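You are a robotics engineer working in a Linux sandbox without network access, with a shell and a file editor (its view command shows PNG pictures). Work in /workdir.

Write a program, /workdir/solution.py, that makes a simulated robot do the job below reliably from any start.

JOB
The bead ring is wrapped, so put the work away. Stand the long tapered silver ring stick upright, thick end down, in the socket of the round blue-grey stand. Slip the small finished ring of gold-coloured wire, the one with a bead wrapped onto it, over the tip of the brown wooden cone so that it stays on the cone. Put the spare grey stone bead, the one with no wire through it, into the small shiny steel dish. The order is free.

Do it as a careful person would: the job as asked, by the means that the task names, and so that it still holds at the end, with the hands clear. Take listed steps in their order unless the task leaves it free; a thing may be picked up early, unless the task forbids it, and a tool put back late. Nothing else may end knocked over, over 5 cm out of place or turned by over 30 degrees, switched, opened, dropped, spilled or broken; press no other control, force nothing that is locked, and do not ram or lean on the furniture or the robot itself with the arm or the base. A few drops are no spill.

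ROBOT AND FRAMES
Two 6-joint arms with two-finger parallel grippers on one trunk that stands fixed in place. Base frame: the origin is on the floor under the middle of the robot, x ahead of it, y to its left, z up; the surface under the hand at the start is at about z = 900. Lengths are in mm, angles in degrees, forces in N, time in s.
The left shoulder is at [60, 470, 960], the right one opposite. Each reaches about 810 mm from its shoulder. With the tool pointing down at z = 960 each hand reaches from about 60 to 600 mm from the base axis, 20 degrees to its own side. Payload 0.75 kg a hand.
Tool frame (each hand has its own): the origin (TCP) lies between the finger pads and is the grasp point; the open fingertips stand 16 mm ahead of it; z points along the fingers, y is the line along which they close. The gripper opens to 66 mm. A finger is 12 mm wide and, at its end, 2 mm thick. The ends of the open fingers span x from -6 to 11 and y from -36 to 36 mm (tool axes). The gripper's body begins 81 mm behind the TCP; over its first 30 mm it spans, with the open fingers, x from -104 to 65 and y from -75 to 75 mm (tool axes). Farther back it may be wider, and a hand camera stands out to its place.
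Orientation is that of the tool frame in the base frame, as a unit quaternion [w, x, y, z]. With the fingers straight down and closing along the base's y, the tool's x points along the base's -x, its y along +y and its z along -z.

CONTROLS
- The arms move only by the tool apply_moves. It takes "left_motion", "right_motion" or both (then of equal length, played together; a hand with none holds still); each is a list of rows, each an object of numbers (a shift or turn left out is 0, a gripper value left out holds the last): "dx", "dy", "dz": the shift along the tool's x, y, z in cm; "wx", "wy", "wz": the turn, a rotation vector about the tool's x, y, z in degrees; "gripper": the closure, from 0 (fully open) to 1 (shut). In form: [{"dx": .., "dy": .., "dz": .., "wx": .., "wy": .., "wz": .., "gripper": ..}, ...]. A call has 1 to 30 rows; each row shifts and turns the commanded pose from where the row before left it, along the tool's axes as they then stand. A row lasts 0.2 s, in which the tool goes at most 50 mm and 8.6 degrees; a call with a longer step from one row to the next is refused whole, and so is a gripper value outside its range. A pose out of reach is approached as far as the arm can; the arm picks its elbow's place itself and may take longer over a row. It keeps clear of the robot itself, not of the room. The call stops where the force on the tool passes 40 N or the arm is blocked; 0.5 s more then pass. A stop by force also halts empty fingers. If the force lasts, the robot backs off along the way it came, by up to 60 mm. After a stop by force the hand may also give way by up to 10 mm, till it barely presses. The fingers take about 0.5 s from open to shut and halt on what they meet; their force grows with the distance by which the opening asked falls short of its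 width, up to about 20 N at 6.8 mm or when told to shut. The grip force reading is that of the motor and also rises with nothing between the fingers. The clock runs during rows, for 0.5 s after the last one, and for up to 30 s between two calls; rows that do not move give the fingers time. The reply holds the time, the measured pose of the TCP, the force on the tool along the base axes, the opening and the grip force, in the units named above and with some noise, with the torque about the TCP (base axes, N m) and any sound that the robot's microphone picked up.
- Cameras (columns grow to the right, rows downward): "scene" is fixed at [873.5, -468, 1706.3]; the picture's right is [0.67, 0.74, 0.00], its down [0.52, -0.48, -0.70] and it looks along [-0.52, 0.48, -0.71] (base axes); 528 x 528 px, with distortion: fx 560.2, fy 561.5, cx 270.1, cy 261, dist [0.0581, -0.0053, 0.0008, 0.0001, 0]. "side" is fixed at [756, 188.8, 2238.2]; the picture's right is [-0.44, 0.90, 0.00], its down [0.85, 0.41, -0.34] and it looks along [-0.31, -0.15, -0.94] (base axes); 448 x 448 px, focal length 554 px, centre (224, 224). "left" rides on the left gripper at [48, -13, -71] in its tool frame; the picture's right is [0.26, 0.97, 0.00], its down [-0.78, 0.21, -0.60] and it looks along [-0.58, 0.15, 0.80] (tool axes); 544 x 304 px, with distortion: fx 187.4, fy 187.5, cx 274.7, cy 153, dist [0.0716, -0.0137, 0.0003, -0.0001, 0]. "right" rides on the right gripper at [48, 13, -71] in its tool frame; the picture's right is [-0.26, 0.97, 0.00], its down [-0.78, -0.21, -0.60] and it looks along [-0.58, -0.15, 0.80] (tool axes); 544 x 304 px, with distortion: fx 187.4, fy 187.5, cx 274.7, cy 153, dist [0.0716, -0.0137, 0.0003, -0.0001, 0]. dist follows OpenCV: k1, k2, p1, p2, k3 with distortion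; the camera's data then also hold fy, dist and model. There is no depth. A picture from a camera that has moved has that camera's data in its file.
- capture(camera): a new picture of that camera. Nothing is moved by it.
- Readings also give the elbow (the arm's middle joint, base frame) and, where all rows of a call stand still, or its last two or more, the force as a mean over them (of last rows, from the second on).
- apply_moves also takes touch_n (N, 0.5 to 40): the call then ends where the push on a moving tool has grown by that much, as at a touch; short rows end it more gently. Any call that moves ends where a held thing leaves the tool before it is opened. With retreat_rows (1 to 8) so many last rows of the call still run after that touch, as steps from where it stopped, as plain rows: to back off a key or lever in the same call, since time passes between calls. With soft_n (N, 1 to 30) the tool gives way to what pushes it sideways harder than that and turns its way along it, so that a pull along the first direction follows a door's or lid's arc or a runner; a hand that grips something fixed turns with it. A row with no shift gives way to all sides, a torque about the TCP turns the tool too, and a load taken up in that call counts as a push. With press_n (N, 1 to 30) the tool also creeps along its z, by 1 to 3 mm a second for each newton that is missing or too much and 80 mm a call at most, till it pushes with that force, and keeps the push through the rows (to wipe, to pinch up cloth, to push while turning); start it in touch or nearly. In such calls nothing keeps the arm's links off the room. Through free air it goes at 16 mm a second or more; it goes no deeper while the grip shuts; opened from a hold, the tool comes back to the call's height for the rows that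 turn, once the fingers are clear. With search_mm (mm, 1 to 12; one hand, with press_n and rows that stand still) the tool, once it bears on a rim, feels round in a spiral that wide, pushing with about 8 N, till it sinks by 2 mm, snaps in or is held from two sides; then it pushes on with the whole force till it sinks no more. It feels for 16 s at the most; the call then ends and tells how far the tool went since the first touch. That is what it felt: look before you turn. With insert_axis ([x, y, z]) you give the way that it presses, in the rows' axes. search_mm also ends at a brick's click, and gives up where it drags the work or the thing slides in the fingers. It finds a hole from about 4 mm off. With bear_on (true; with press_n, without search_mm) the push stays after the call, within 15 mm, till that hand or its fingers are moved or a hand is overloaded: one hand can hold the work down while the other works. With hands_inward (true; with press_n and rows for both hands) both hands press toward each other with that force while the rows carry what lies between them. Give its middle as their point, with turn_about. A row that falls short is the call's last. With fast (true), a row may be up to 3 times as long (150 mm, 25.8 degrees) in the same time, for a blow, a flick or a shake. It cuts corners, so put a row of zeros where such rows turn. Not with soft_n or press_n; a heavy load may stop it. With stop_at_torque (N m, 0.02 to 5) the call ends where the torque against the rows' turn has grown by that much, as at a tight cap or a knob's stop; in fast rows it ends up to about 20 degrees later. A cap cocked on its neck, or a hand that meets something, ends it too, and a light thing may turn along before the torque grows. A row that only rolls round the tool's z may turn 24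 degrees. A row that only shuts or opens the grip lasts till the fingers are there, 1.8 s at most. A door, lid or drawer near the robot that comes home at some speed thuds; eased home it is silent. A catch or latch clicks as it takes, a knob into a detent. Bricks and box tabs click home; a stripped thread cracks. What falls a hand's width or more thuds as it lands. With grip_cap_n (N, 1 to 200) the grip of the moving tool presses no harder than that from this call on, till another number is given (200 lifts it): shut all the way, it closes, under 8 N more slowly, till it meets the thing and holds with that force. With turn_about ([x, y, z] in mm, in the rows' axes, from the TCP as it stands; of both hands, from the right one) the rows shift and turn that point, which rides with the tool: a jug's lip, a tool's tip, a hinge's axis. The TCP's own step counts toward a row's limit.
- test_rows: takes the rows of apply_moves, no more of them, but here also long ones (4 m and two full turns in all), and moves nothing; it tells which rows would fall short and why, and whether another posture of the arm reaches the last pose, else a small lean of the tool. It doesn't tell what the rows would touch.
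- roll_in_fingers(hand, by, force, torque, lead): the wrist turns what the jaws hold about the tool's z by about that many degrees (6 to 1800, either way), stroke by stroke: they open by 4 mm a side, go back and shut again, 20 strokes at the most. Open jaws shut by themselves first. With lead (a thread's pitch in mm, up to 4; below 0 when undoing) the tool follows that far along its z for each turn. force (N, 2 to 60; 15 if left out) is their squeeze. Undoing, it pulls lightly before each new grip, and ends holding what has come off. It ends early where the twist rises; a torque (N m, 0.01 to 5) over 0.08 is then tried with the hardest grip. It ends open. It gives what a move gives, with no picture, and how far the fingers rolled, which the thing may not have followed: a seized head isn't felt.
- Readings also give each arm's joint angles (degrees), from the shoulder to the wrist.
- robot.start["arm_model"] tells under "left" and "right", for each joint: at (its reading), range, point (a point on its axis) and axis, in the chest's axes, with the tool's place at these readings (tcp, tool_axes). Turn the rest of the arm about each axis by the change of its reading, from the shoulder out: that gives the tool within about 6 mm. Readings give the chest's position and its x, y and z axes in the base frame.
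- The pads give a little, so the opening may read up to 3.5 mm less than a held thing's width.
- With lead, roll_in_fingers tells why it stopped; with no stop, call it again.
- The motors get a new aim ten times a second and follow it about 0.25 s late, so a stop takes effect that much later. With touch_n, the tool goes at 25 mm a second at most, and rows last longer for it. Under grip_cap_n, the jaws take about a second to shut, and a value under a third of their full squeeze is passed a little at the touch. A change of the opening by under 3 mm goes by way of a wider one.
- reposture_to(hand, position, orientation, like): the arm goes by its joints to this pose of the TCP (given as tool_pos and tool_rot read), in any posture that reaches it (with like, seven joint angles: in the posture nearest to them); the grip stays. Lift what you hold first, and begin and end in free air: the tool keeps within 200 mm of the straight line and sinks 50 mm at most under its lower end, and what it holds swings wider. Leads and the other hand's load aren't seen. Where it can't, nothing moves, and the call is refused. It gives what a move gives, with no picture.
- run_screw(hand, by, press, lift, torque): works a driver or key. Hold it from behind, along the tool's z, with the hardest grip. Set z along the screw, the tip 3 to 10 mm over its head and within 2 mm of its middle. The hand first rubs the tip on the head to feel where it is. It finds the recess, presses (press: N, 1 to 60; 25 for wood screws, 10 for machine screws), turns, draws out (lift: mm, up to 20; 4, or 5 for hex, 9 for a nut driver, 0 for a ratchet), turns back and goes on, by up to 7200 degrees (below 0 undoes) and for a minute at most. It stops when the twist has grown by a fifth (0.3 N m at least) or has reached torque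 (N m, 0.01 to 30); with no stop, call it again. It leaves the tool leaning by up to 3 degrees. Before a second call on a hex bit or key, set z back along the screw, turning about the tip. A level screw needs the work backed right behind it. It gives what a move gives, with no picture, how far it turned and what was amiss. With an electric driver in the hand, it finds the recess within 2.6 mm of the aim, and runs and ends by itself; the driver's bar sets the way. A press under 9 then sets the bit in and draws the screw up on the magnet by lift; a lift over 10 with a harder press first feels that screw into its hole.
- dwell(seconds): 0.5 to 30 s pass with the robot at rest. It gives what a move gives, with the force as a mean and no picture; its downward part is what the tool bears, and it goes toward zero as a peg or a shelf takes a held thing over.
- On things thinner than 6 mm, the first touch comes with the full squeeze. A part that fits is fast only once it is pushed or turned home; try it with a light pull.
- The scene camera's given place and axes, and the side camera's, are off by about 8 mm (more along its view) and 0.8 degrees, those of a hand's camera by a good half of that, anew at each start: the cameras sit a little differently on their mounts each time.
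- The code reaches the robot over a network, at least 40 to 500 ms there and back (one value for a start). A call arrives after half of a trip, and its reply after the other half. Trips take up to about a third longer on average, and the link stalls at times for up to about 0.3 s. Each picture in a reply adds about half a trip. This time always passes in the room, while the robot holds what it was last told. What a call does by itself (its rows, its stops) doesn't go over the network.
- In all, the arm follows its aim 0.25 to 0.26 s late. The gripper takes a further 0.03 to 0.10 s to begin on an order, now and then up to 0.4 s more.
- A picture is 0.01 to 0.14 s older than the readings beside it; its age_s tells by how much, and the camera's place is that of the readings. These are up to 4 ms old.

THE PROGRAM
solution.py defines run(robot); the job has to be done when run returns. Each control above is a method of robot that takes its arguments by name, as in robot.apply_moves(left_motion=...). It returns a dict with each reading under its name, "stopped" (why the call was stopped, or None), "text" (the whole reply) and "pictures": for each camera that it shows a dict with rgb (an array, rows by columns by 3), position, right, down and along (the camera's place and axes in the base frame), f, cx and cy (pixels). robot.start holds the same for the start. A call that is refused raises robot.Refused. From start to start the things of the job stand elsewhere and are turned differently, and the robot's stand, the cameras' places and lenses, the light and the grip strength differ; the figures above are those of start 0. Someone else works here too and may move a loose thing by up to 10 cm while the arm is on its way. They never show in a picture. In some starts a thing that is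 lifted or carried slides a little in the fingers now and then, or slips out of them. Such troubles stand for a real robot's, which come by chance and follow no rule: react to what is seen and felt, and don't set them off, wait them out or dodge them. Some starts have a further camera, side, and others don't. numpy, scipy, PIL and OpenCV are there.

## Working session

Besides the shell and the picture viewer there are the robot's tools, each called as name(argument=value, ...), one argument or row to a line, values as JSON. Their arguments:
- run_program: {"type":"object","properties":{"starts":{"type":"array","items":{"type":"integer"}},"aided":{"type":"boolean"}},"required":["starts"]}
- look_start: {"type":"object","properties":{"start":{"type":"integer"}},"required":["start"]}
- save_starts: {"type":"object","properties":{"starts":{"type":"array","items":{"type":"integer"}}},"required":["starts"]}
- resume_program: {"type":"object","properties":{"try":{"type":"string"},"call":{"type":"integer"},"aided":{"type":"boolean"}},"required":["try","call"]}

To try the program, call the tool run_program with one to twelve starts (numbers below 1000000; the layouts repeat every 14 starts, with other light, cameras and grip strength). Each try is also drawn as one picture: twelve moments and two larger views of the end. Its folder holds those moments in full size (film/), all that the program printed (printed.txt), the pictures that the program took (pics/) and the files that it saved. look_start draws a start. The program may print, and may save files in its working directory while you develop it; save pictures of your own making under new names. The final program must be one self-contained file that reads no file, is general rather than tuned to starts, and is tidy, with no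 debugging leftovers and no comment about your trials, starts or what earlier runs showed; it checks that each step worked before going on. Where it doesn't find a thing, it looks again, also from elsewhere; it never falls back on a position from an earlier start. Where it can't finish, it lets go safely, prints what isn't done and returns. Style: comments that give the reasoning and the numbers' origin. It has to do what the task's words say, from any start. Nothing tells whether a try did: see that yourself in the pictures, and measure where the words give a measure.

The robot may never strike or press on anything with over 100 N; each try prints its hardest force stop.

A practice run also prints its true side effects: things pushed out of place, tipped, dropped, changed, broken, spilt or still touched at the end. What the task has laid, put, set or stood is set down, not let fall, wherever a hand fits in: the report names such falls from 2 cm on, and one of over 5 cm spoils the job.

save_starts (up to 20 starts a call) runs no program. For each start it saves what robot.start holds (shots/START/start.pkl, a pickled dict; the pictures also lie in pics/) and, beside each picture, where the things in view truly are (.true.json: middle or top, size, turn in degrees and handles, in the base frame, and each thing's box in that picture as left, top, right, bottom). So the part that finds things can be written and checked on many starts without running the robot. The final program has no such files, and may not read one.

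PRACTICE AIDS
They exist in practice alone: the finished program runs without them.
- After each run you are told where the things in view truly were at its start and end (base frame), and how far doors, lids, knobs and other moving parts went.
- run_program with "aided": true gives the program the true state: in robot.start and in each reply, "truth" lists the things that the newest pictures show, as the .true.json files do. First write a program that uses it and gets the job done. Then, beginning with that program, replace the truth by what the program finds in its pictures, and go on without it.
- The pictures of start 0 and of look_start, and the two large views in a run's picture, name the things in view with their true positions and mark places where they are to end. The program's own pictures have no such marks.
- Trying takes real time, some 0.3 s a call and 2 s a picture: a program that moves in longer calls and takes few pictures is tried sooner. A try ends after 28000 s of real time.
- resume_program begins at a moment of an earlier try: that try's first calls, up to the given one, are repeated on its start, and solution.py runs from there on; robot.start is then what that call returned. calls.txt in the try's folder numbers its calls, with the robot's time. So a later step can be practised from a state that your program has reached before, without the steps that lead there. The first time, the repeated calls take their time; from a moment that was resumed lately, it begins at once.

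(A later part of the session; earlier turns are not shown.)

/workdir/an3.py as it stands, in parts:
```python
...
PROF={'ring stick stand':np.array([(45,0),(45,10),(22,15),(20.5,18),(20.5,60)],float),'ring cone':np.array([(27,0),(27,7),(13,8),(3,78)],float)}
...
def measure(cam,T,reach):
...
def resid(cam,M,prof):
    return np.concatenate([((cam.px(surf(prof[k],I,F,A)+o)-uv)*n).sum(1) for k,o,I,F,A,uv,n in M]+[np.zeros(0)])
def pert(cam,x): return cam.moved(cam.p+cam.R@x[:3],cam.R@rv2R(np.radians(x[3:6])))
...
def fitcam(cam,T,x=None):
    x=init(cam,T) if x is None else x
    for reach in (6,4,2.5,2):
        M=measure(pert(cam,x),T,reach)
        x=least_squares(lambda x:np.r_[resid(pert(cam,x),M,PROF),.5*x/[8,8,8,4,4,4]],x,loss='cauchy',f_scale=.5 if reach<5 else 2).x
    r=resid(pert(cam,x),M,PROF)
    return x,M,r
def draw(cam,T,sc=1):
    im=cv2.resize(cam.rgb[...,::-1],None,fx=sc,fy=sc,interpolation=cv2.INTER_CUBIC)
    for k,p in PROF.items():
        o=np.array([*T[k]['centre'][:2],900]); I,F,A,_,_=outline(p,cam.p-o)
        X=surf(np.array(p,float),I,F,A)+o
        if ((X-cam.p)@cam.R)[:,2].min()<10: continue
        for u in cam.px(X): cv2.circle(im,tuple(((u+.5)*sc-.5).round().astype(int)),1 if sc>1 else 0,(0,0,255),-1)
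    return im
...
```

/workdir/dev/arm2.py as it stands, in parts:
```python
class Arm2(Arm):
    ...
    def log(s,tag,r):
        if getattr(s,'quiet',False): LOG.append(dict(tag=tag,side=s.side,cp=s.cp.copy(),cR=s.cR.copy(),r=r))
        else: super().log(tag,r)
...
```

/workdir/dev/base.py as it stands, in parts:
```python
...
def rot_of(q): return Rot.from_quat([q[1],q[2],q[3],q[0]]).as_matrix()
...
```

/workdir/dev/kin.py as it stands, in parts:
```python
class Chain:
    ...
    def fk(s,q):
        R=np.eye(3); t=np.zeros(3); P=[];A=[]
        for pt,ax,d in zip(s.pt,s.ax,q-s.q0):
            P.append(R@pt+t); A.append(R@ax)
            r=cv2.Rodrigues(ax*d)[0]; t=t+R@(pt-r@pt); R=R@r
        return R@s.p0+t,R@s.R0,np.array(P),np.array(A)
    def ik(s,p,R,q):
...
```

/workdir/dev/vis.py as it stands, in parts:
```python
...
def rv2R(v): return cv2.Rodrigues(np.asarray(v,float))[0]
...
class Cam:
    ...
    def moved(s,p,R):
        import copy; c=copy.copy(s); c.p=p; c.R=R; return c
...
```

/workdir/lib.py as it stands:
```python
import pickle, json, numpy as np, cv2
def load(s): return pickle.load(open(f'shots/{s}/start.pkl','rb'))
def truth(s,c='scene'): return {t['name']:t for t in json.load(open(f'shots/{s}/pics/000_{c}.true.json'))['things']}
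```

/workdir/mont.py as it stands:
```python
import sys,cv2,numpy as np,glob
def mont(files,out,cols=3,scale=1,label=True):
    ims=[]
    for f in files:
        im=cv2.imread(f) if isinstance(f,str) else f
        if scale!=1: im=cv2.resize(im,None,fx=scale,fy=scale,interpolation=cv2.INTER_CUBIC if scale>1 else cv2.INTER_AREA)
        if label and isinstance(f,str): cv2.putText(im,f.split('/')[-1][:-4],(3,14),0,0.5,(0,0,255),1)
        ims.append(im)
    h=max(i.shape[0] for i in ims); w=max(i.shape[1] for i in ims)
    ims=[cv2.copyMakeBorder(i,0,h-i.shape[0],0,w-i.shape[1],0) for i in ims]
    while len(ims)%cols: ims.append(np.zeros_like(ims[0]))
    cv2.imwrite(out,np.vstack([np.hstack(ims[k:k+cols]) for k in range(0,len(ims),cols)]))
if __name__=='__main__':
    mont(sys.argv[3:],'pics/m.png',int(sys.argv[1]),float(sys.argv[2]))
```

View /workdir/pics/m.png

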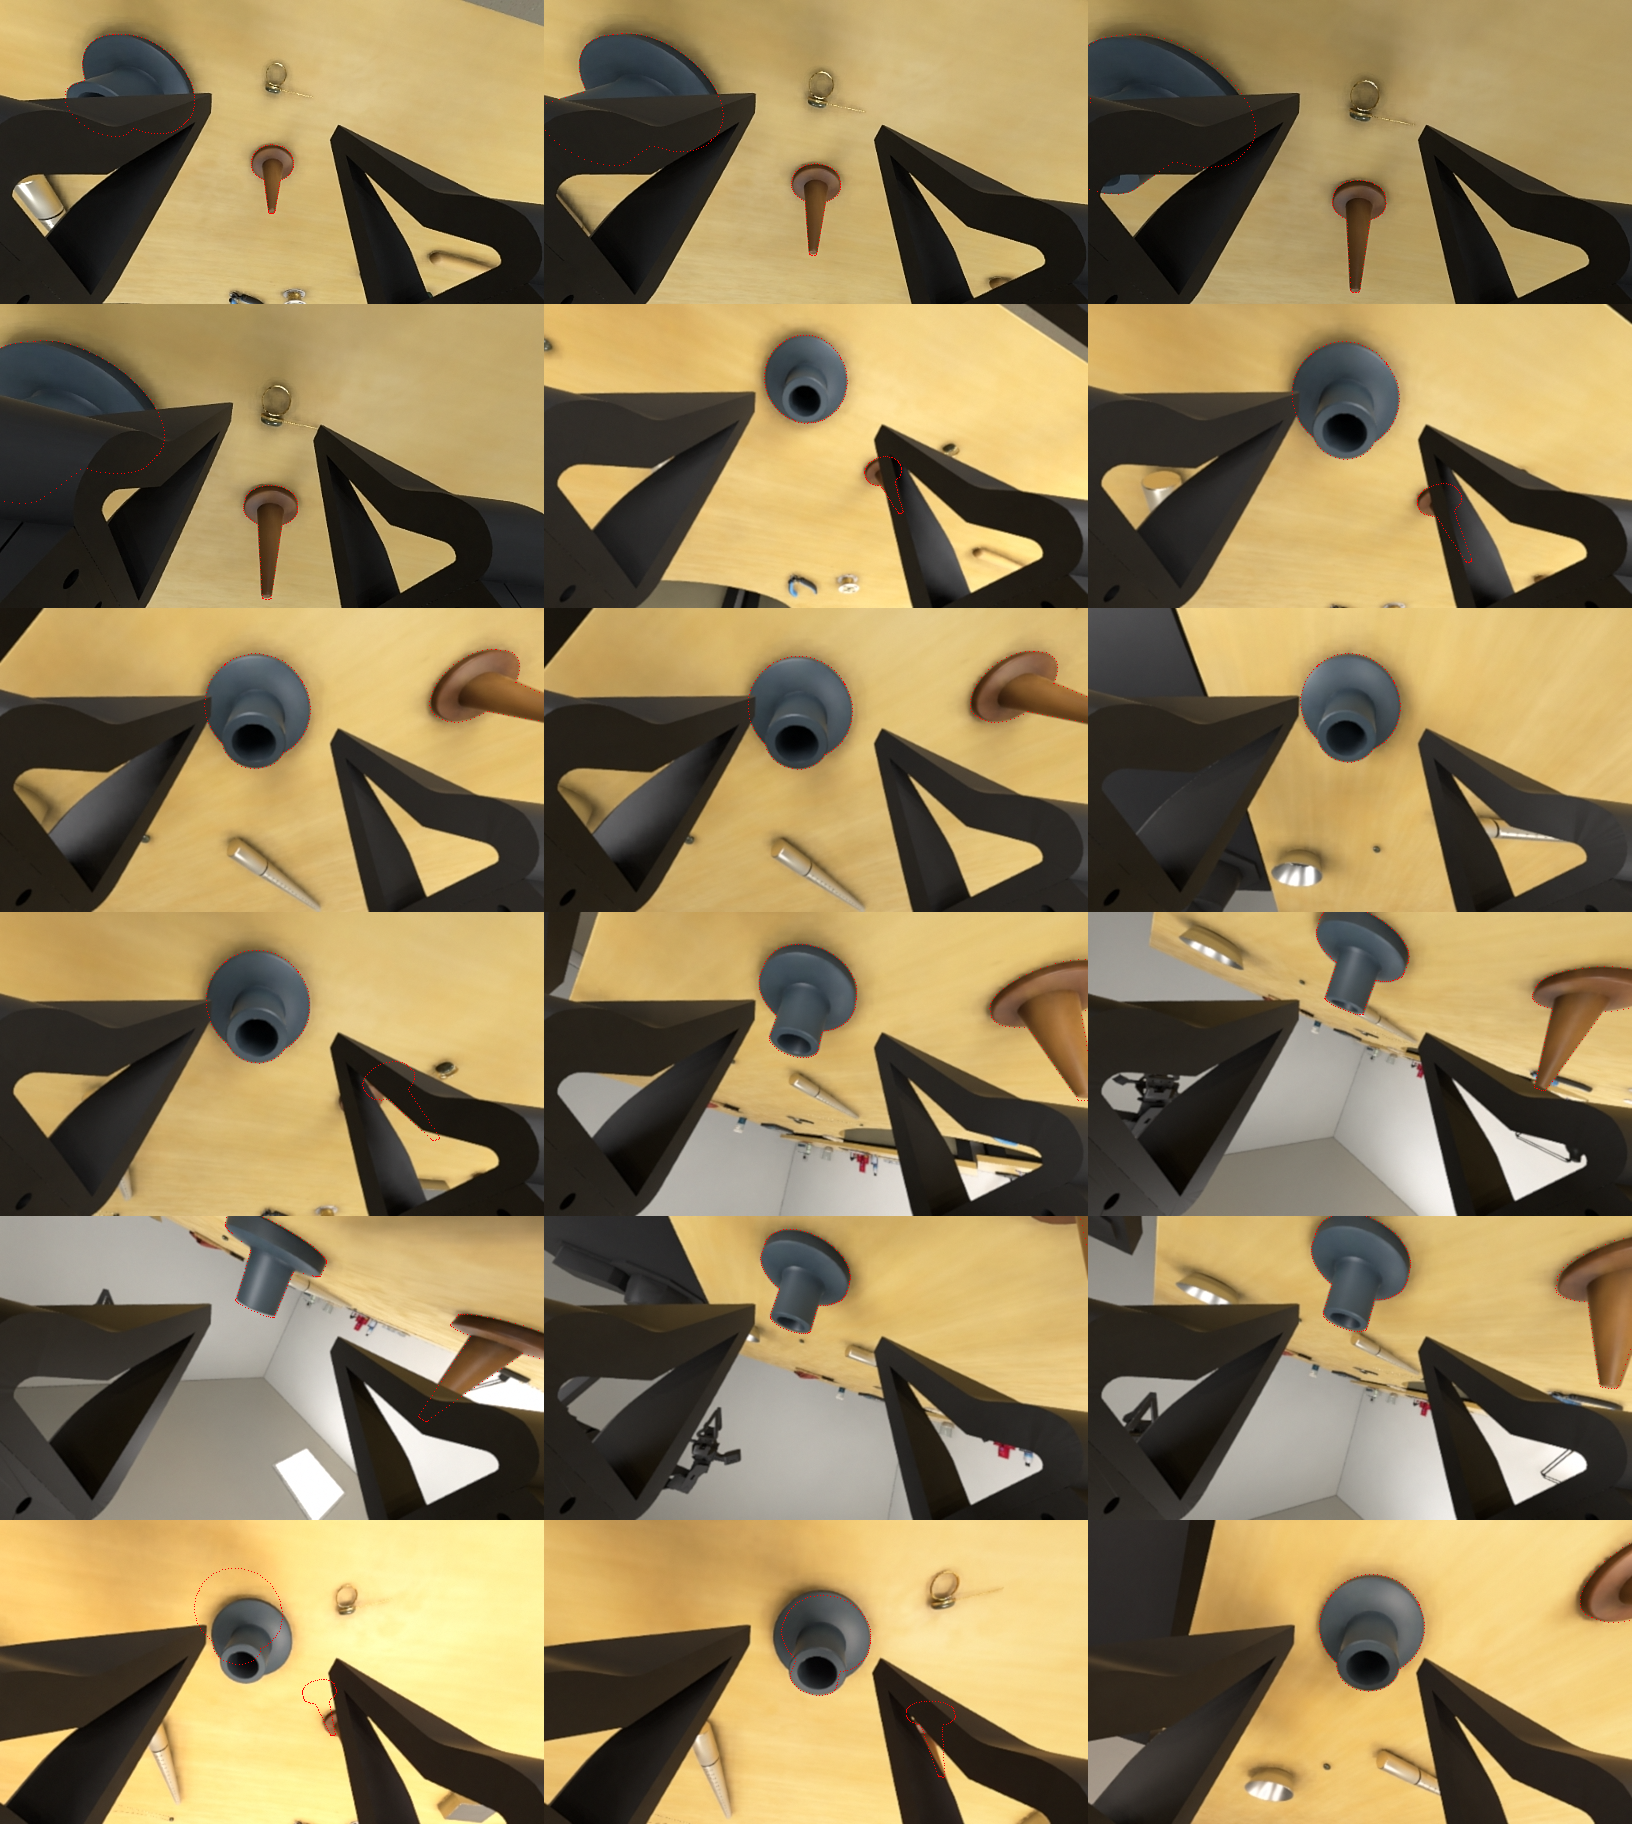

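```bash
cd /workdir; cat > an4.py <<'E'
exec(open('an3.py').read().split("if __name__")[0])
from scipy.sparse import lil_matrix
D=pickle.load(open('fit3.pkl','rb'))
D=[d for d in D if min(len(m[2]) for m in d[3])>45 and len(d[3])==2]
print(len(D))
def prof(v):
    return {'ring stick stand':np.array([(45,0),(45,v[0]),(v[1],v[2]),(v[3],v[2]+2),(v[3],v[4]),(v[5],60)],float),
            'ring cone':np.array([(27,0),(27,v[6]),(v[7],8),(v[8],v[9]),(v[10],78)],float)}
v=np.array([10,22,15,20.5,58.5,19.5,7,13,3,77,2]); xs=np.array([d[2] for d in D])
for it in range(4):
    PROF.update(prof(v)); Ms=[measure(pert(d[0],x),d[1],2) for d,x in zip(D,xs)]
    v0=v.copy()
    def f(z):
        P=prof(z[:len(v)]); X=z[len(v):].reshape(-1,6)
        return np.concatenate([resid(pert(d[0],x),M,P) for d,x,M in zip(D,X,Ms)]+[.3*(z[:len(v)]-v0)])
    z=np.r_[v,xs.ravel()]
    S=lil_matrix((len(f(z)),len(z))); S[:,:len(v)]=1; k=0
    for i,M in enumerate(Ms):
        n=sum(len(m[2]) for m in M); S[k:k+n,len(v)+6*i:len(v)+6*i+6]=1; k+=n
    z=least_squares(f,z,loss='cauchy',f_scale=.4,jac_sparsity=S,x_scale='jac',max_nfev=40).x; v=z[:len(v)]; xs=z[len(v):].reshape(-1,6)
    print(v.round(2),np.median(np.abs(f(z))))
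PROF.update(prof(v))
ims=[draw(pert(D[i][0],xs[i]),D[i][1],4) for i in (4,5,-3)]
mont([ims[0][0:700,600:2176],ims[1][0:700,600:2176]],'pics/m.png',1)
E
time python3 an4.py
```

```text
18
[10.26 22.   15.04 20.81 58.57 19.41  6.21 13.43  3.49 76.45  1.35] 0.15106641562372086
[10.22 22.   15.05 20.81 58.53 19.03  6.14 13.46  3.48 76.3   0.71] 0.13703709510367246
[10.2  22.   15.05 20.81 58.54 18.76  6.11 13.46  3.48 76.26  0.39] 0.13200740774884706
[10.17 22.   15.05 20.8  58.55 18.29  6.09 13.46  3.47 76.26  0.16] 0.12580151787742253
real	0m25.635s
user	0m25.645s
sys	0m0.196s
```

View /workdir/pics/m.png

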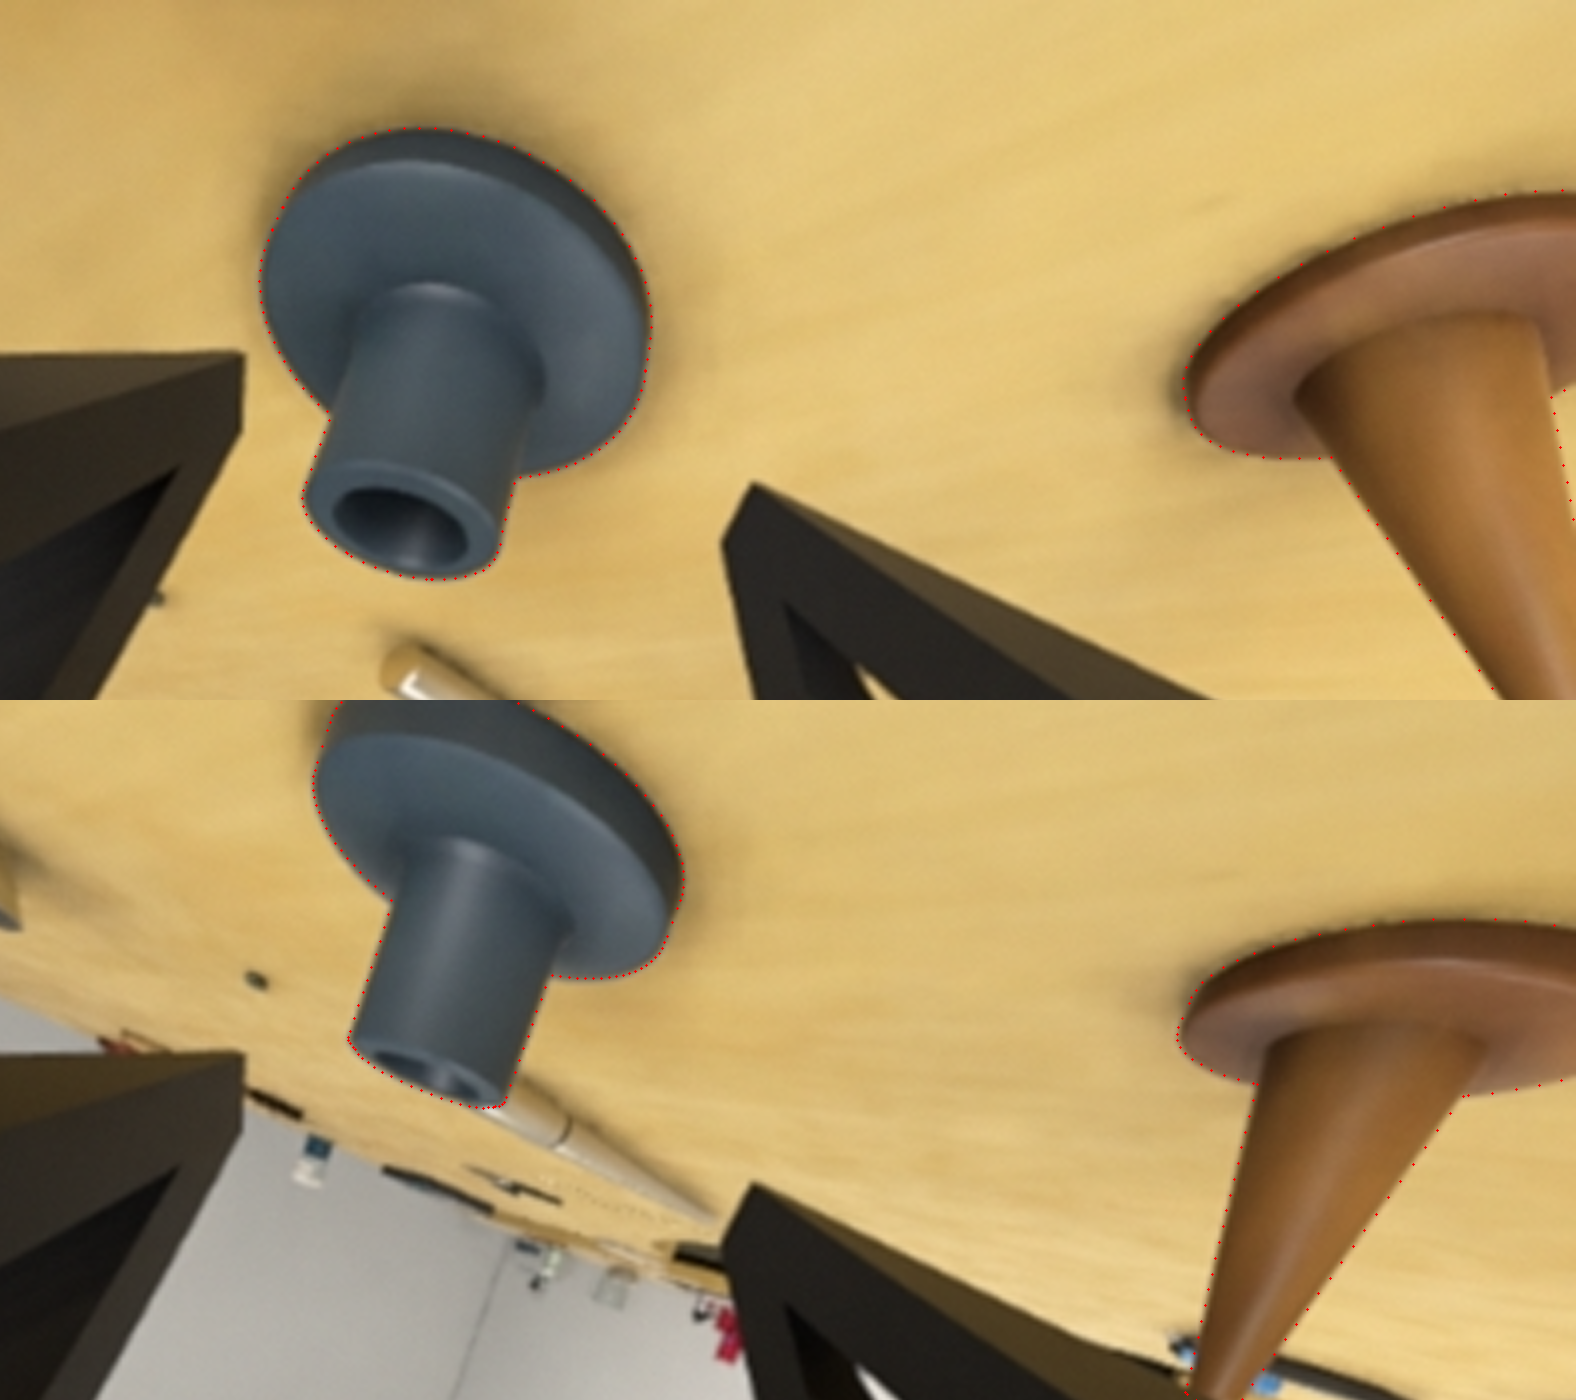

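```bash
cd /workdir; cat > an5.py <<'E'
exec(open('an3.py').read().split("if __name__")[0])
PROF['ring stick stand']=np.array([(45,0),(45,10.1),(22,15),(20.8,17),(20.8,58.6),(18.5,60)],float)
PROF['ring cone']=np.array([(27,0),(27,6.1),(13.5,8),(3.5,76.2),(1.5,77.6)],float)
D=pickle.load(open('fit3.pkl','rb'))
for s,sl,run in ((4,slice(4,15),'004_start4'),(1,slice(26,37),'004_start1')):
    d=D[sl]; L=[e for e in pickle.load(open(f'runs/{run}/log.pkl','rb')) if e['tag']=='snap'][:11]
    C=Chain(load(s),'left'); R0=rot_of(L[0]['last']['left_tool_rot']); 
    Rm=Rot.from_matrix(np.array([[.2556,.9668,0],[-.7755,.205,-.597],[-.577,.153,.802]]).T).as_matrix(); pm=np.array([48.2,-12.7,-71.2])
    Q=[];Ms=[]
    for (cam,T,x,M),e in zip(d,L):
        R=cam.R@Rm.T; p=cam.p-R@pm
        q,_=C.ik(p,R,np.radians(np.array(e['last']['left_joint angles'])[C.k])); Q.append(q)
        x,M,r=fitcam(cam,T,x); Ms.append(M)
    def pose(z,q,cam):
        p,R,P,A=C.fk(q)
        com=[(P[1]+P[2])/2,(P[2]+P[4])/2,(P[4]+p)/2+R[:,0]*-10]; w=[.8,.8,1.]
        tau=np.array([sum(w[k]*np.cross(com[k]-P[j],[0,0,-1])@A[j] for k in range(3) if k>=[0,0,1,2,2,2][j]) for j in range(6)])/np.array([1,600,300,100,100,100])
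        p,R,_,_=C.fk(q+np.radians(z[:6]+z[6:12]*tau))
        return cam.moved(p+R@(pm+z[12:15])+z[18:21],R@rv2R(np.radians(z[15:18]))@Rm),p,R
    for name,sig in (('offs',np.r_[[1,1,1,3,3,5],[1e-3]*6,[4]*3,[.5]*3,[1e-3]*3]),('offs+sag',np.r_[[1,1,1,3,3,5],[1]*6,[4]*3,[.5]*3,[1e-3]*3]),('all',np.r_[[1,1,1,3,3,5],[1]*6,[4]*3,[3]*3,[4]*3])):
        f=lambda z: np.concatenate([resid(pose(z,q,c[0])[0],M,PROF)*.3 for q,c,M in zip(Q,d,Ms)]+[z/sig])
        z=least_squares(f,np.zeros(21),loss='soft_l1',f_scale=1,x_scale=sig).x
        print(s,name,z.round(2)); print('   ',[round(float(np.sqrt(np.mean(resid(pose(z,q,c[0])[0],M,PROF)**2))),1) for q,c,M in zip(Q,d,Ms)])
E
time python3 an5.py
```

```text
4 offs [-0.56  0.53 -0.31  0.41  1.19  8.25 -0.   -0.    0.   -0.    0.    0.   -3.53  0.33 -5.55 -0.54 -0.37 -0.04  0.   -0.   -0.  ]
    [0.7, 0.8, 0.5, 0.6, 0.6, 15.4, 0.7, 1.1, 1.4, 1.1, 0.8]
4 offs+sag [-0.6   0.57 -0.62  0.47  1.19  8.12 -0.   -0.21  0.21  0.11  0.28  0.03 -3.17  0.04 -3.94 -0.62 -0.44 -0.03  0.   -0.   -0.  ]
    [0.8, 0.6, 0.3, 0.4, 0.6, 15.2, 0.5, 1.0, 1.2, 0.7, 0.6]
4 all [-0.13 -0.19  0.27  0.53  1.24  7.63  0.    0.2   0.05  0.34  0.14  0.02 -2.81 -0.71 -4.1  -0.6  -0.53 -0.94  5.74 -0.15  1.68]
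    [0.9, 0.6, 0.5, 0.4, 0.4, 15.0, 0.4, 0.9, 1.1, 0.4, 0.4]
1 offs [-0.21 -0.28  0.46  1.88 -1.26 -1.48  0.    0.    0.    0.   -0.   -0.   -4.53  1.26 -0.43 -0.26  0.16  0.01 -0.   -0.   -0.  ]
    [0.8, 1.0, 2.4, 1.5, 1.0, 1.8, 0.7, 1.1, 1.1, 1.0, 0.6]
1 offs+sag [-0.24 -0.8   0.85  1.95 -1.23 -1.4   0.    0.09 -0.1   1.89  0.43 -0.   -4.75  0.91  2.36 -0.35 -0.17  0.01  0.   -0.   -0.  ]
    [0.6, 1.1, 2.3, 1.2, 1.0, 1.6, 0.6, 1.0, 1.3, 0.7, 0.4]
1 all [-0.35 -1.43  1.58  1.92 -1.17 -1.24 -0.    0.22 -0.29  1.71  0.16 -0.01 -4.25  1.27  2.33 -0.27 -0.17  0.24 -0.21 -2.17 -1.61]
    [0.6, 0.8, 2.1, 1.1, 1.1, 1.5, 0.5, 1.0, 1.3, 0.7, 0.5]
real	0m21.086s
user	0m27.158s
sys	0m0.168s
```

```bash
cd /workdir; cat > dev/m1.py <<'E'
import numpy as np, cv2, pickle
np.set_printoptions(suppress=True,linewidth=220)
LOG=[]
def unit(v): return v/np.linalg.norm(v,axis=-1,keepdims=True)
def turn(v): return cv2.Rodrigues(np.radians(np.asarray(v,float)))[0]
def turn_of(R):
    from scipy.spatial.transform import Rotation
    return Rotation.from_matrix(R).as_rotvec(degrees=True)
def rot_of(q):
    from scipy.spatial.transform import Rotation
    return Rotation.from_quat([*q[1:],q[0]]).as_matrix()
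def Rz(a): return turn([0,0,a])
def Ry(a): return turn([0,a,0])
def wrap(a): return (a+180)%360-180
class Spy:
    def __init__(s,robot): s._r=robot; s.start=robot.start; s.Refused=robot.Refused; LOG.append(('start',{},robot.start))
    def __getattr__(s,n):
        def f(**kw):
            r=getattr(s._r,n)(**kw); LOG.append((n,kw,r)); return r
        return f
class Arm:
    def __init__(s,robot,side):
        s.robot,s.side=robot,side
        m=robot.start['arm_model'][side]; pts=np.array(m['point']); k=[0,1,3,4,5,6]; s.k=k
        s.lim=np.array(m['range'])[k]; s.sg=m['axis'][0][2]
        s.sh=pts[1]+np.round(robot.start['chest position'])
        s.up=np.linalg.norm(pts[3]-pts[1]); s.fore=np.linalg.norm(pts[5]-pts[3]); s.hand=np.linalg.norm(m['tcp']-pts[5])
        u=pts[3]-pts[1]; s.bend=np.degrees(np.arctan2(u@Rz(s.sg*m['at'][0])[:,0],u[2]))-m['at'][1]
        s.read(robot.start); s.cp,s.cR=s.p,s.R
        s.lead=np.array([[.2,.85,.4,.1,.22,.1],[-.2,-.85,-.8,-.1,-.3,-.1]])
    def fk(s,q):
        B=Rz(s.sg*q[0]); el=s.sh+B@Ry(q[1]+s.bend)[:,2]*s.up
        F=B@Ry(q[1]+q[2]); wr=el+F[:,2]*s.fore; G=F@Rz(s.sg*q[3]); R=G@Ry(q[4])@Rz(s.sg*q[5])
        return wr+R[:,2]*s.hand,R
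    def ik(s,p,R,near,slack=0):
        w=p-R[:,2]*s.hand-s.sh; d=np.linalg.norm(w)
        c=(d*d-s.up**2-s.fore**2)/(2*s.up*s.fore)
        if abs(c)>1: return None
        e=np.arccos(c); a=np.degrees(np.arctan2(w[1],w[0]))
        q2=np.degrees(np.arctan2(np.hypot(w[0],w[1]),w[2])-np.arctan2(s.fore*np.sin(e),s.up+s.fore*c))-s.bend
        q3=np.degrees(e)+s.bend
        W=(Rz(a)@Ry(q2+q3)).T@R
        best=None
        for sg in (1,-1):
            q5=sg*np.degrees(np.arccos(np.clip(W[2,2],-1,1))); q4=np.degrees(np.arctan2(sg*W[1,2],sg*W[0,2]))
            M=(Rz(q4)@Ry(q5)).T@W; q6=np.degrees(np.arctan2(M[1,0],M[0,0]))
            q=np.array([s.sg*a,q2,q3,s.sg*q4,q5,s.sg*q6])
            if best is None or abs(q[3]-near[3])<abs(best[3]-near[3]): best=q
        return best
    def read(s,r):
        s.r=r; s.p=np.array(r[s.side+'_tool_pos']); s.R=rot_of(r[s.side+'_tool_rot'])
        s.f=np.array(r.get(s.side+'_mean force',r[s.side+'_force'])); s.gap=r[s.side+'_finger_gap']
        q=np.array(r[s.side+'_joint angles'])[s.k]; s.q=q
        f=s.ik(s.p,s.R,q)
        if f is not None and np.abs(f-q).max()<.3: s.q=f
    def play(s,qs,grip=None,**kw):
        rows=[]
        for q in qs:
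            p,R=s.fk(q); d=p-s.cp; w=turn_of(s.cR.T@R)
            n=max(1,int(np.ceil(max(np.linalg.norm(d)/49,np.linalg.norm(w)/8.5))))
            for i in range(n):
                row=dict(zip(('dx','dy','dz','wx','wy','wz'),map(float,np.r_[s.cR.T@d/n/10,w/n])))
                if grip is not None: row['gripper']=float(1-grip/66)
                rows.append(row); s.cR=s.cR@turn(w/n)
            s.cp=p
        for i in range(0,len(rows),30):
            r=s.robot.apply_moves(**{s.side+'_motion':rows[i:i+30]},**kw); s.read(r)
            if r['stopped'] or 'out of reach' in r['text']:
                print('  !!',[l for l in r['text'].split('\n') if 'stopped' in l or 'reach' in l]); s.cp,s.cR=s.p,s.R; return False
        return True
    def follow(s,qs,tag='',grip=None,relax=True,learn=True,**kw):
        q0=s.q; qs=[q0]+list(qs); mid=s.lead.mean(0); dq=np.diff(qs,axis=0)
        way=np.where(np.abs(qs[-1]-q0)+np.abs(dq)>.12,np.sign(dq),0)
        off=np.where(way>0,s.lead[0],np.where(way<0,s.lead[1],mid))
        seq=[q0+off[0]]+list(qs[1:]+off); seq+=[seq[-1]]*2
        if relax: seq+=[qs[-1]+mid]*2
        ok=s.play(seq,grip,**kw); res=s.q-qs[-1]
        if ok and learn:
            for j,w in enumerate(way[-1]):
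                if w==0: continue
                k=int(w<0); moved=(s.q[j]-q0[j])*w>.06
                if moved: s.lead[k,j]-=.7*np.clip(res[j],-1,1); s.lead[1-k,j]-=.3*np.clip(res[j],-1,1)
                else: s.lead[k,j]+=w*np.clip(abs(res[j]),.1,.5)
        p,R=s.fk(qs[-1])
        print(f"{tag:9s} {s.side[0]} t={s.r['time']:.1f} to={p.round(1)} err={(s.p-p).round(1)} dq={(qs[-1]-q0).round(1)} res={res.round(2)} f={s.f.round(1)} gap={s.gap} gf={s.r[s.side+'_grip_force']}")
        return ok
    def line(s,p,R=None,tag='line',step=25,**kw):
        R=s.tR if R is None else R; p=np.array(p,float); s.tp,s.tR=p,R
        d=p-s.p; w=turn_of(s.R.T@R); n=max(1,int(np.ceil(max(np.linalg.norm(d)/step,np.linalg.norm(w)/6))))
        t=np.arange(1,n+1)/n
        if n>2: t=np.r_[t[:-1],1-.4/n,1-.1/n,1]
        qs=[s.q]
        for u in t:
            q=s.ik(s.p+d*u,s.R@turn(w*u),qs[-1]); assert q is not None and (q>s.lim[:,0]).all() and (q<s.lim[:,1]).all(),(q,p); qs.append(q)
        return s.follow(qs[1:],tag,**kw)
    def swing(s,p,R,tag='swing',speed=6,**kw):
        p=np.array(p,float); s.tp,s.tR=p,R
        q=s.ik(p,R,np.zeros(6)); assert q is not None and (q>s.lim[:,0]).all() and (q<s.lim[:,1]).all(),(q,p)
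        n=int(np.ceil(max(np.abs(q-s.q).max()/speed,np.linalg.norm(p-s.p)/30,np.linalg.norm(turn_of(s.R.T@R))/speed)))+2
        t=np.arange(1,n+1)/n; t=.5*t+.5*(3*t*t-2*t**3); t=np.r_[t[:-1],(t[-2]+3)/4,1]
        return s.follow(s.q+np.outer(t,q-s.q),tag,**kw)
    def settle(s,tol=.8,n=4):
        for i in range(n):
            if np.linalg.norm(s.p-s.tp)<tol: break
            s.line(s.tp,s.tR,'  settle')
    def grip(s,gap,**kw):
        r=s.robot.apply_moves(**{s.side+'_motion':[{'gripper':float(1-gap/66)},{'dx':0.},{'dx':0.}]},**kw); s.read(r)
        print('grip',gap,s.gap,r[s.side+'_grip_force'],s.p,s.f)
    def snap(s,cam=None):
        r=s.robot.capture(camera=cam or s.side); return r
def aim(yaw,tilt=0,roll=0): return Rz(yaw)@Ry(180-tilt)@Rz(roll)
def things(r): return {t['name']:t for t in (r['truth']['things'] if isinstance(r['truth'],dict) else r['truth'])}
def run(robot):
    try: go(Spy(robot))
    finally: pickle.dump(LOG,open('log.pkl','wb'))
E
cat > dev/e3.py <<'E'
def go(robot):
    T=things(robot.start)
    L,R=Arm(robot,'left'),Arm(robot,'right')
    print(R.up,R.fore,R.hand,R.bend,L.bend,R.fk(R.q)[0]-R.p,L.fk(L.q)[0]-L.p)
    def tr(cam='scene',k='ring stick'):
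        t=things(R.snap(cam)).get(k); print('   TRUE',t); return t
    y=T['ring stick']['centre'][1]; st=np.array(T['ring stick stand']['centre'])
    L.swing([300,470,1150],aim(0))
    R.swing([500,y,1040],aim(0,20)); tr('right')
    R.line([530,y,960],aim(0,20)); R.settle(); tr('right')
    R.line([530,y,924],step=10); R.settle(1.5,2); R.snap()
    R.grip(0); tr('right')
    R.line([530,y,934],step=10); tr()
    R.line([400,y,934],step=15); tr()
    R.line([400,y,924],step=10); R.grip(50); R.line([400,y,980]); t=tr(); t=tr()
    x=t['centre'][0]-145+105; y=t['centre'][1]
    R.line([x,y,970],aim(0)); R.settle(); tr('right')
    R.line([x,y,920],step=10); R.settle(1.5,2); R.snap()
    R.grip(0); tr('right')
    R.line([x,y,960],step=10); tr('right'); tr()
    R.line([x,y,1060],step=20); tr()
    az=np.degrees(np.arctan2(st[1]+470,st[0]-60))
    R.swing([st[0]-60*np.cos(np.radians(az)),st[1]-60*np.sin(np.radians(az)),1100],aim(az)); tr()
    R.swing([st[0],st[1],1085],aim(az,90),speed=4); R.settle(); tr(); tr('right')
    al=np.degrees(np.arctan2(st[1]-470,st[0]-60))
    for da,tilt,back,h in ((0,45,110,1040),(0,60,120,1010),(-25,45,110,1040),(25,45,110,1040)):
        L.swing(np.r_[st[:2],h]-Rz(al+da)[:,0]*back,aim(al+da,tilt)); tr('left')
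    for i in range(8):
        R.line(R.tp+np.random.normal(0,1.5,3),tag='small'); R.settle(.6)
    print(R.lead,L.lead)
    tr()
E
cat dev/m1.py dev/e3.py > solution.py
```

```text
(no output)
```

run_program(
  starts=[1],
  aided=true,
)

```text
start 1: the program ran to its end; ended at 170 s after 92 calls; force stops 0; side effects: ring stick is still touched; picture: runs/005_start1/film.png
truly, at the start (base frame, mm): stone bead middle [285.0, -406.0, 903.0], turned -43.0 degrees; weighing dish middle [469.0, -376.0, 915.0], turned -32.0 degrees; wrapped bead ring middle [369.0, 69.0, 904.0], turned -59.0 degrees; ring cone middle [436.0, 23.0, 939.0], turned -106.0 degrees; ring stick middle [645.0, -211.0, 910.0], turned -90.0 degrees; ring stick stand socket top [360.0, -70.0, 912.0], turned -90.0 degrees; ring stick stand middle [360.0, -70.0, 930.0], turned -90.0 degrees; rawhide mallet middle [563.0, 541.0, 919.0], turned 86.0 degrees; steel bench block middle [630.0, 350.0, 909.0], turned -82.0 degrees
truly, at the end (base frame, mm): stone bead middle [285.0, -406.0, 903.0], turned -43.0 degrees; weighing dish middle [469.0, -376.0, 915.0], turned -32.0 degrees; wrapped bead ring middle [369.0, 69.0, 904.0], turned -59.0 degrees; ring cone middle [436.0, 23.0, 939.0], turned -106.0 degrees; ring stick middle [366.0, -66.0, 1136.0], turned -48.0 degrees; ring stick stand socket top [360.0, -70.0, 912.0], turned -90.0 degrees; ring stick stand middle [360.0, -70.0, 930.0], turned -90.0 degrees; wire tail middle [396.0, 75.0, 903.0], turned -58.0 degrees
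es=[-0.1  -0.11 -0.07  0.25 -0.32 -0.04] f=[ 3.4  2.8 -0.3] gap=22.1 gf=32.1
  settle  r t=150.6 to=[ 360.4  -67.1 1080.3] err=[-0.   0.5 -3.3] dq=[ 0.1  0.1  0.1 -0.3  0.3  0. ] res=[-0.16  0.26  0.05 -0.82  0.2   0.91] f=[-2.4 -0.8 -4.2] gap=22.1 gf=32.2
  settle  r t=152.4 to=[ 360.4  -67.1 1080.3] err=[-0.7  0.2  1.6] dq=[ 0.2 -0.3 -0.1  0.8 -0.2 -0.9] res=[ 0.23 -0.13  0.    0.62 -0.13  0.37] f=[-0.7  0.6 -4.3] gap=22.1 gf=32.5
small     r t=154.3 to=[ 355.7  -66.2 1082.8] err=[ 1.  -1.5 -0.5] dq=[ 0.6 -0.5  0.2  0.8  0.5 -1.5] res=[-0.18 -0.21  0.06  0.09  0.5   0.29] f=[ 1.  -1.3 -5.3] gap=22.1 gf=31.8
  settle  r t=156.2 to=[ 355.7  -66.2 1082.8] err=[0.1 0.8 3.3] dq=[ 0.2  0.2 -0.1 -0.1 -0.5 -0.3] res=[-0.14  0.01 -0.21 -0.81 -0.52  0.47] f=[-2.7 -0.6 -3.8] gap=22.1 gf=31.8
  settle  r t=158.0 to=[ 355.7  -66.2 1082.8] err=[-0.7  1.   0.2] dq=[ 0.1 -0.   0.2  0.8  0.5 -0.5] res=[ 0.24  0.03 -0.1   0.48  0.06 -0.2 ] f=[ 0.2  3.1 -0.4] gap=22.1 gf=32.0
  settle  r t=159.9 to=[ 355.7  -66.2 1082.8] err=[ 0.5 -0.4 -0.3] dq=[-0.2 -0.   0.1 -0.5 -0.1  0.2] res=[ 0.05 -0.01  0.01  0.51  0.06 -0.01] f=[-0.6  0.1 -5.8] gap=22.1 gf=32.3
  settle  r t=161.8 to=[ 355.7  -66.2 1082.8] err=[-1.2  1.2  0.2] dq=[-0.   0.  -0.  -0.5 -0.1  0. ] res=[ 0.15 -0.01 -0.08 -0.17  0.13 -0.12] f=[-0.3  3.2 -5.7] gap=22.1 gf=32.5
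small     r t=163.7 to=[ 355.4  -65.9 1085.8] err=[ 1.2 -0.5 -1. ] dq=[-0.1 -0.4 -0.2  0.3  0.5 -0. ] res=[-0.09  0.05 -0.08  0.23  0.31 -0.04] f=[ 2.2  0.1 -4.9] gap=22.1 gf=32.0
  settle  r t=165.5 to=[ 355.4  -65.9 1085.8] err=[-1.1  0.5 -0.6] dq=[ 0.1 -0.1  0.1 -0.2 -0.3  0. ] res=[-0.06  0.05  0.11 -0.85 -0.18  0.41] f=[-4.7 -3.2 -6.5] gap=22.1 gf=31.8
  settle  r t=167.4 to=[ 355.4  -65.9 1085.8] err=[0.6 0.7 1.3] dq=[ 0.1 -0.  -0.1  0.9  0.2 -0.4] res=[ 0.16  0.07 -0.27  0.71  0.05 -0.47] f=[ 2.1  0.6 -3. ] gap=22.1 gf=32.0
  settle  r t=169.3 to=[ 355.4  -65.9 1085.8] err=[0.2 0.3 0.1] dq=[-0.2 -0.1  0.3 -0.7 -0.   0.5] res=[ 0.03  0.05 -0.09  0.12  0.04  0.09] f=[ 0.5  1.9 -2.4] gap=22.1 gf=32.4
[[ 0.52645346  0.01394543  0.3799114  -0.50751242 -0.32329101  0.70352866]
 [-0.37533139 -1.83023257 -0.48025916  0.35317247 -0.86776645  0.22827626]] [[ 0.15361494  0.09203827  0.29537307  0.62298771  0.14282016  0.14014272]
 [-0.12159116 -1.43375705 -0.85892239  0.34001774 -0.61197159 -0.2828989 ]]
   TRUE {'name': 'ring stick', 'centre': [366.0, -66.0, 1136.0], 'size': [25.0, 25.0, 290.0], 'yaw': -48.0, 'tilt': 4, 'foot_top_z': [990.0, 1281.0]}
```

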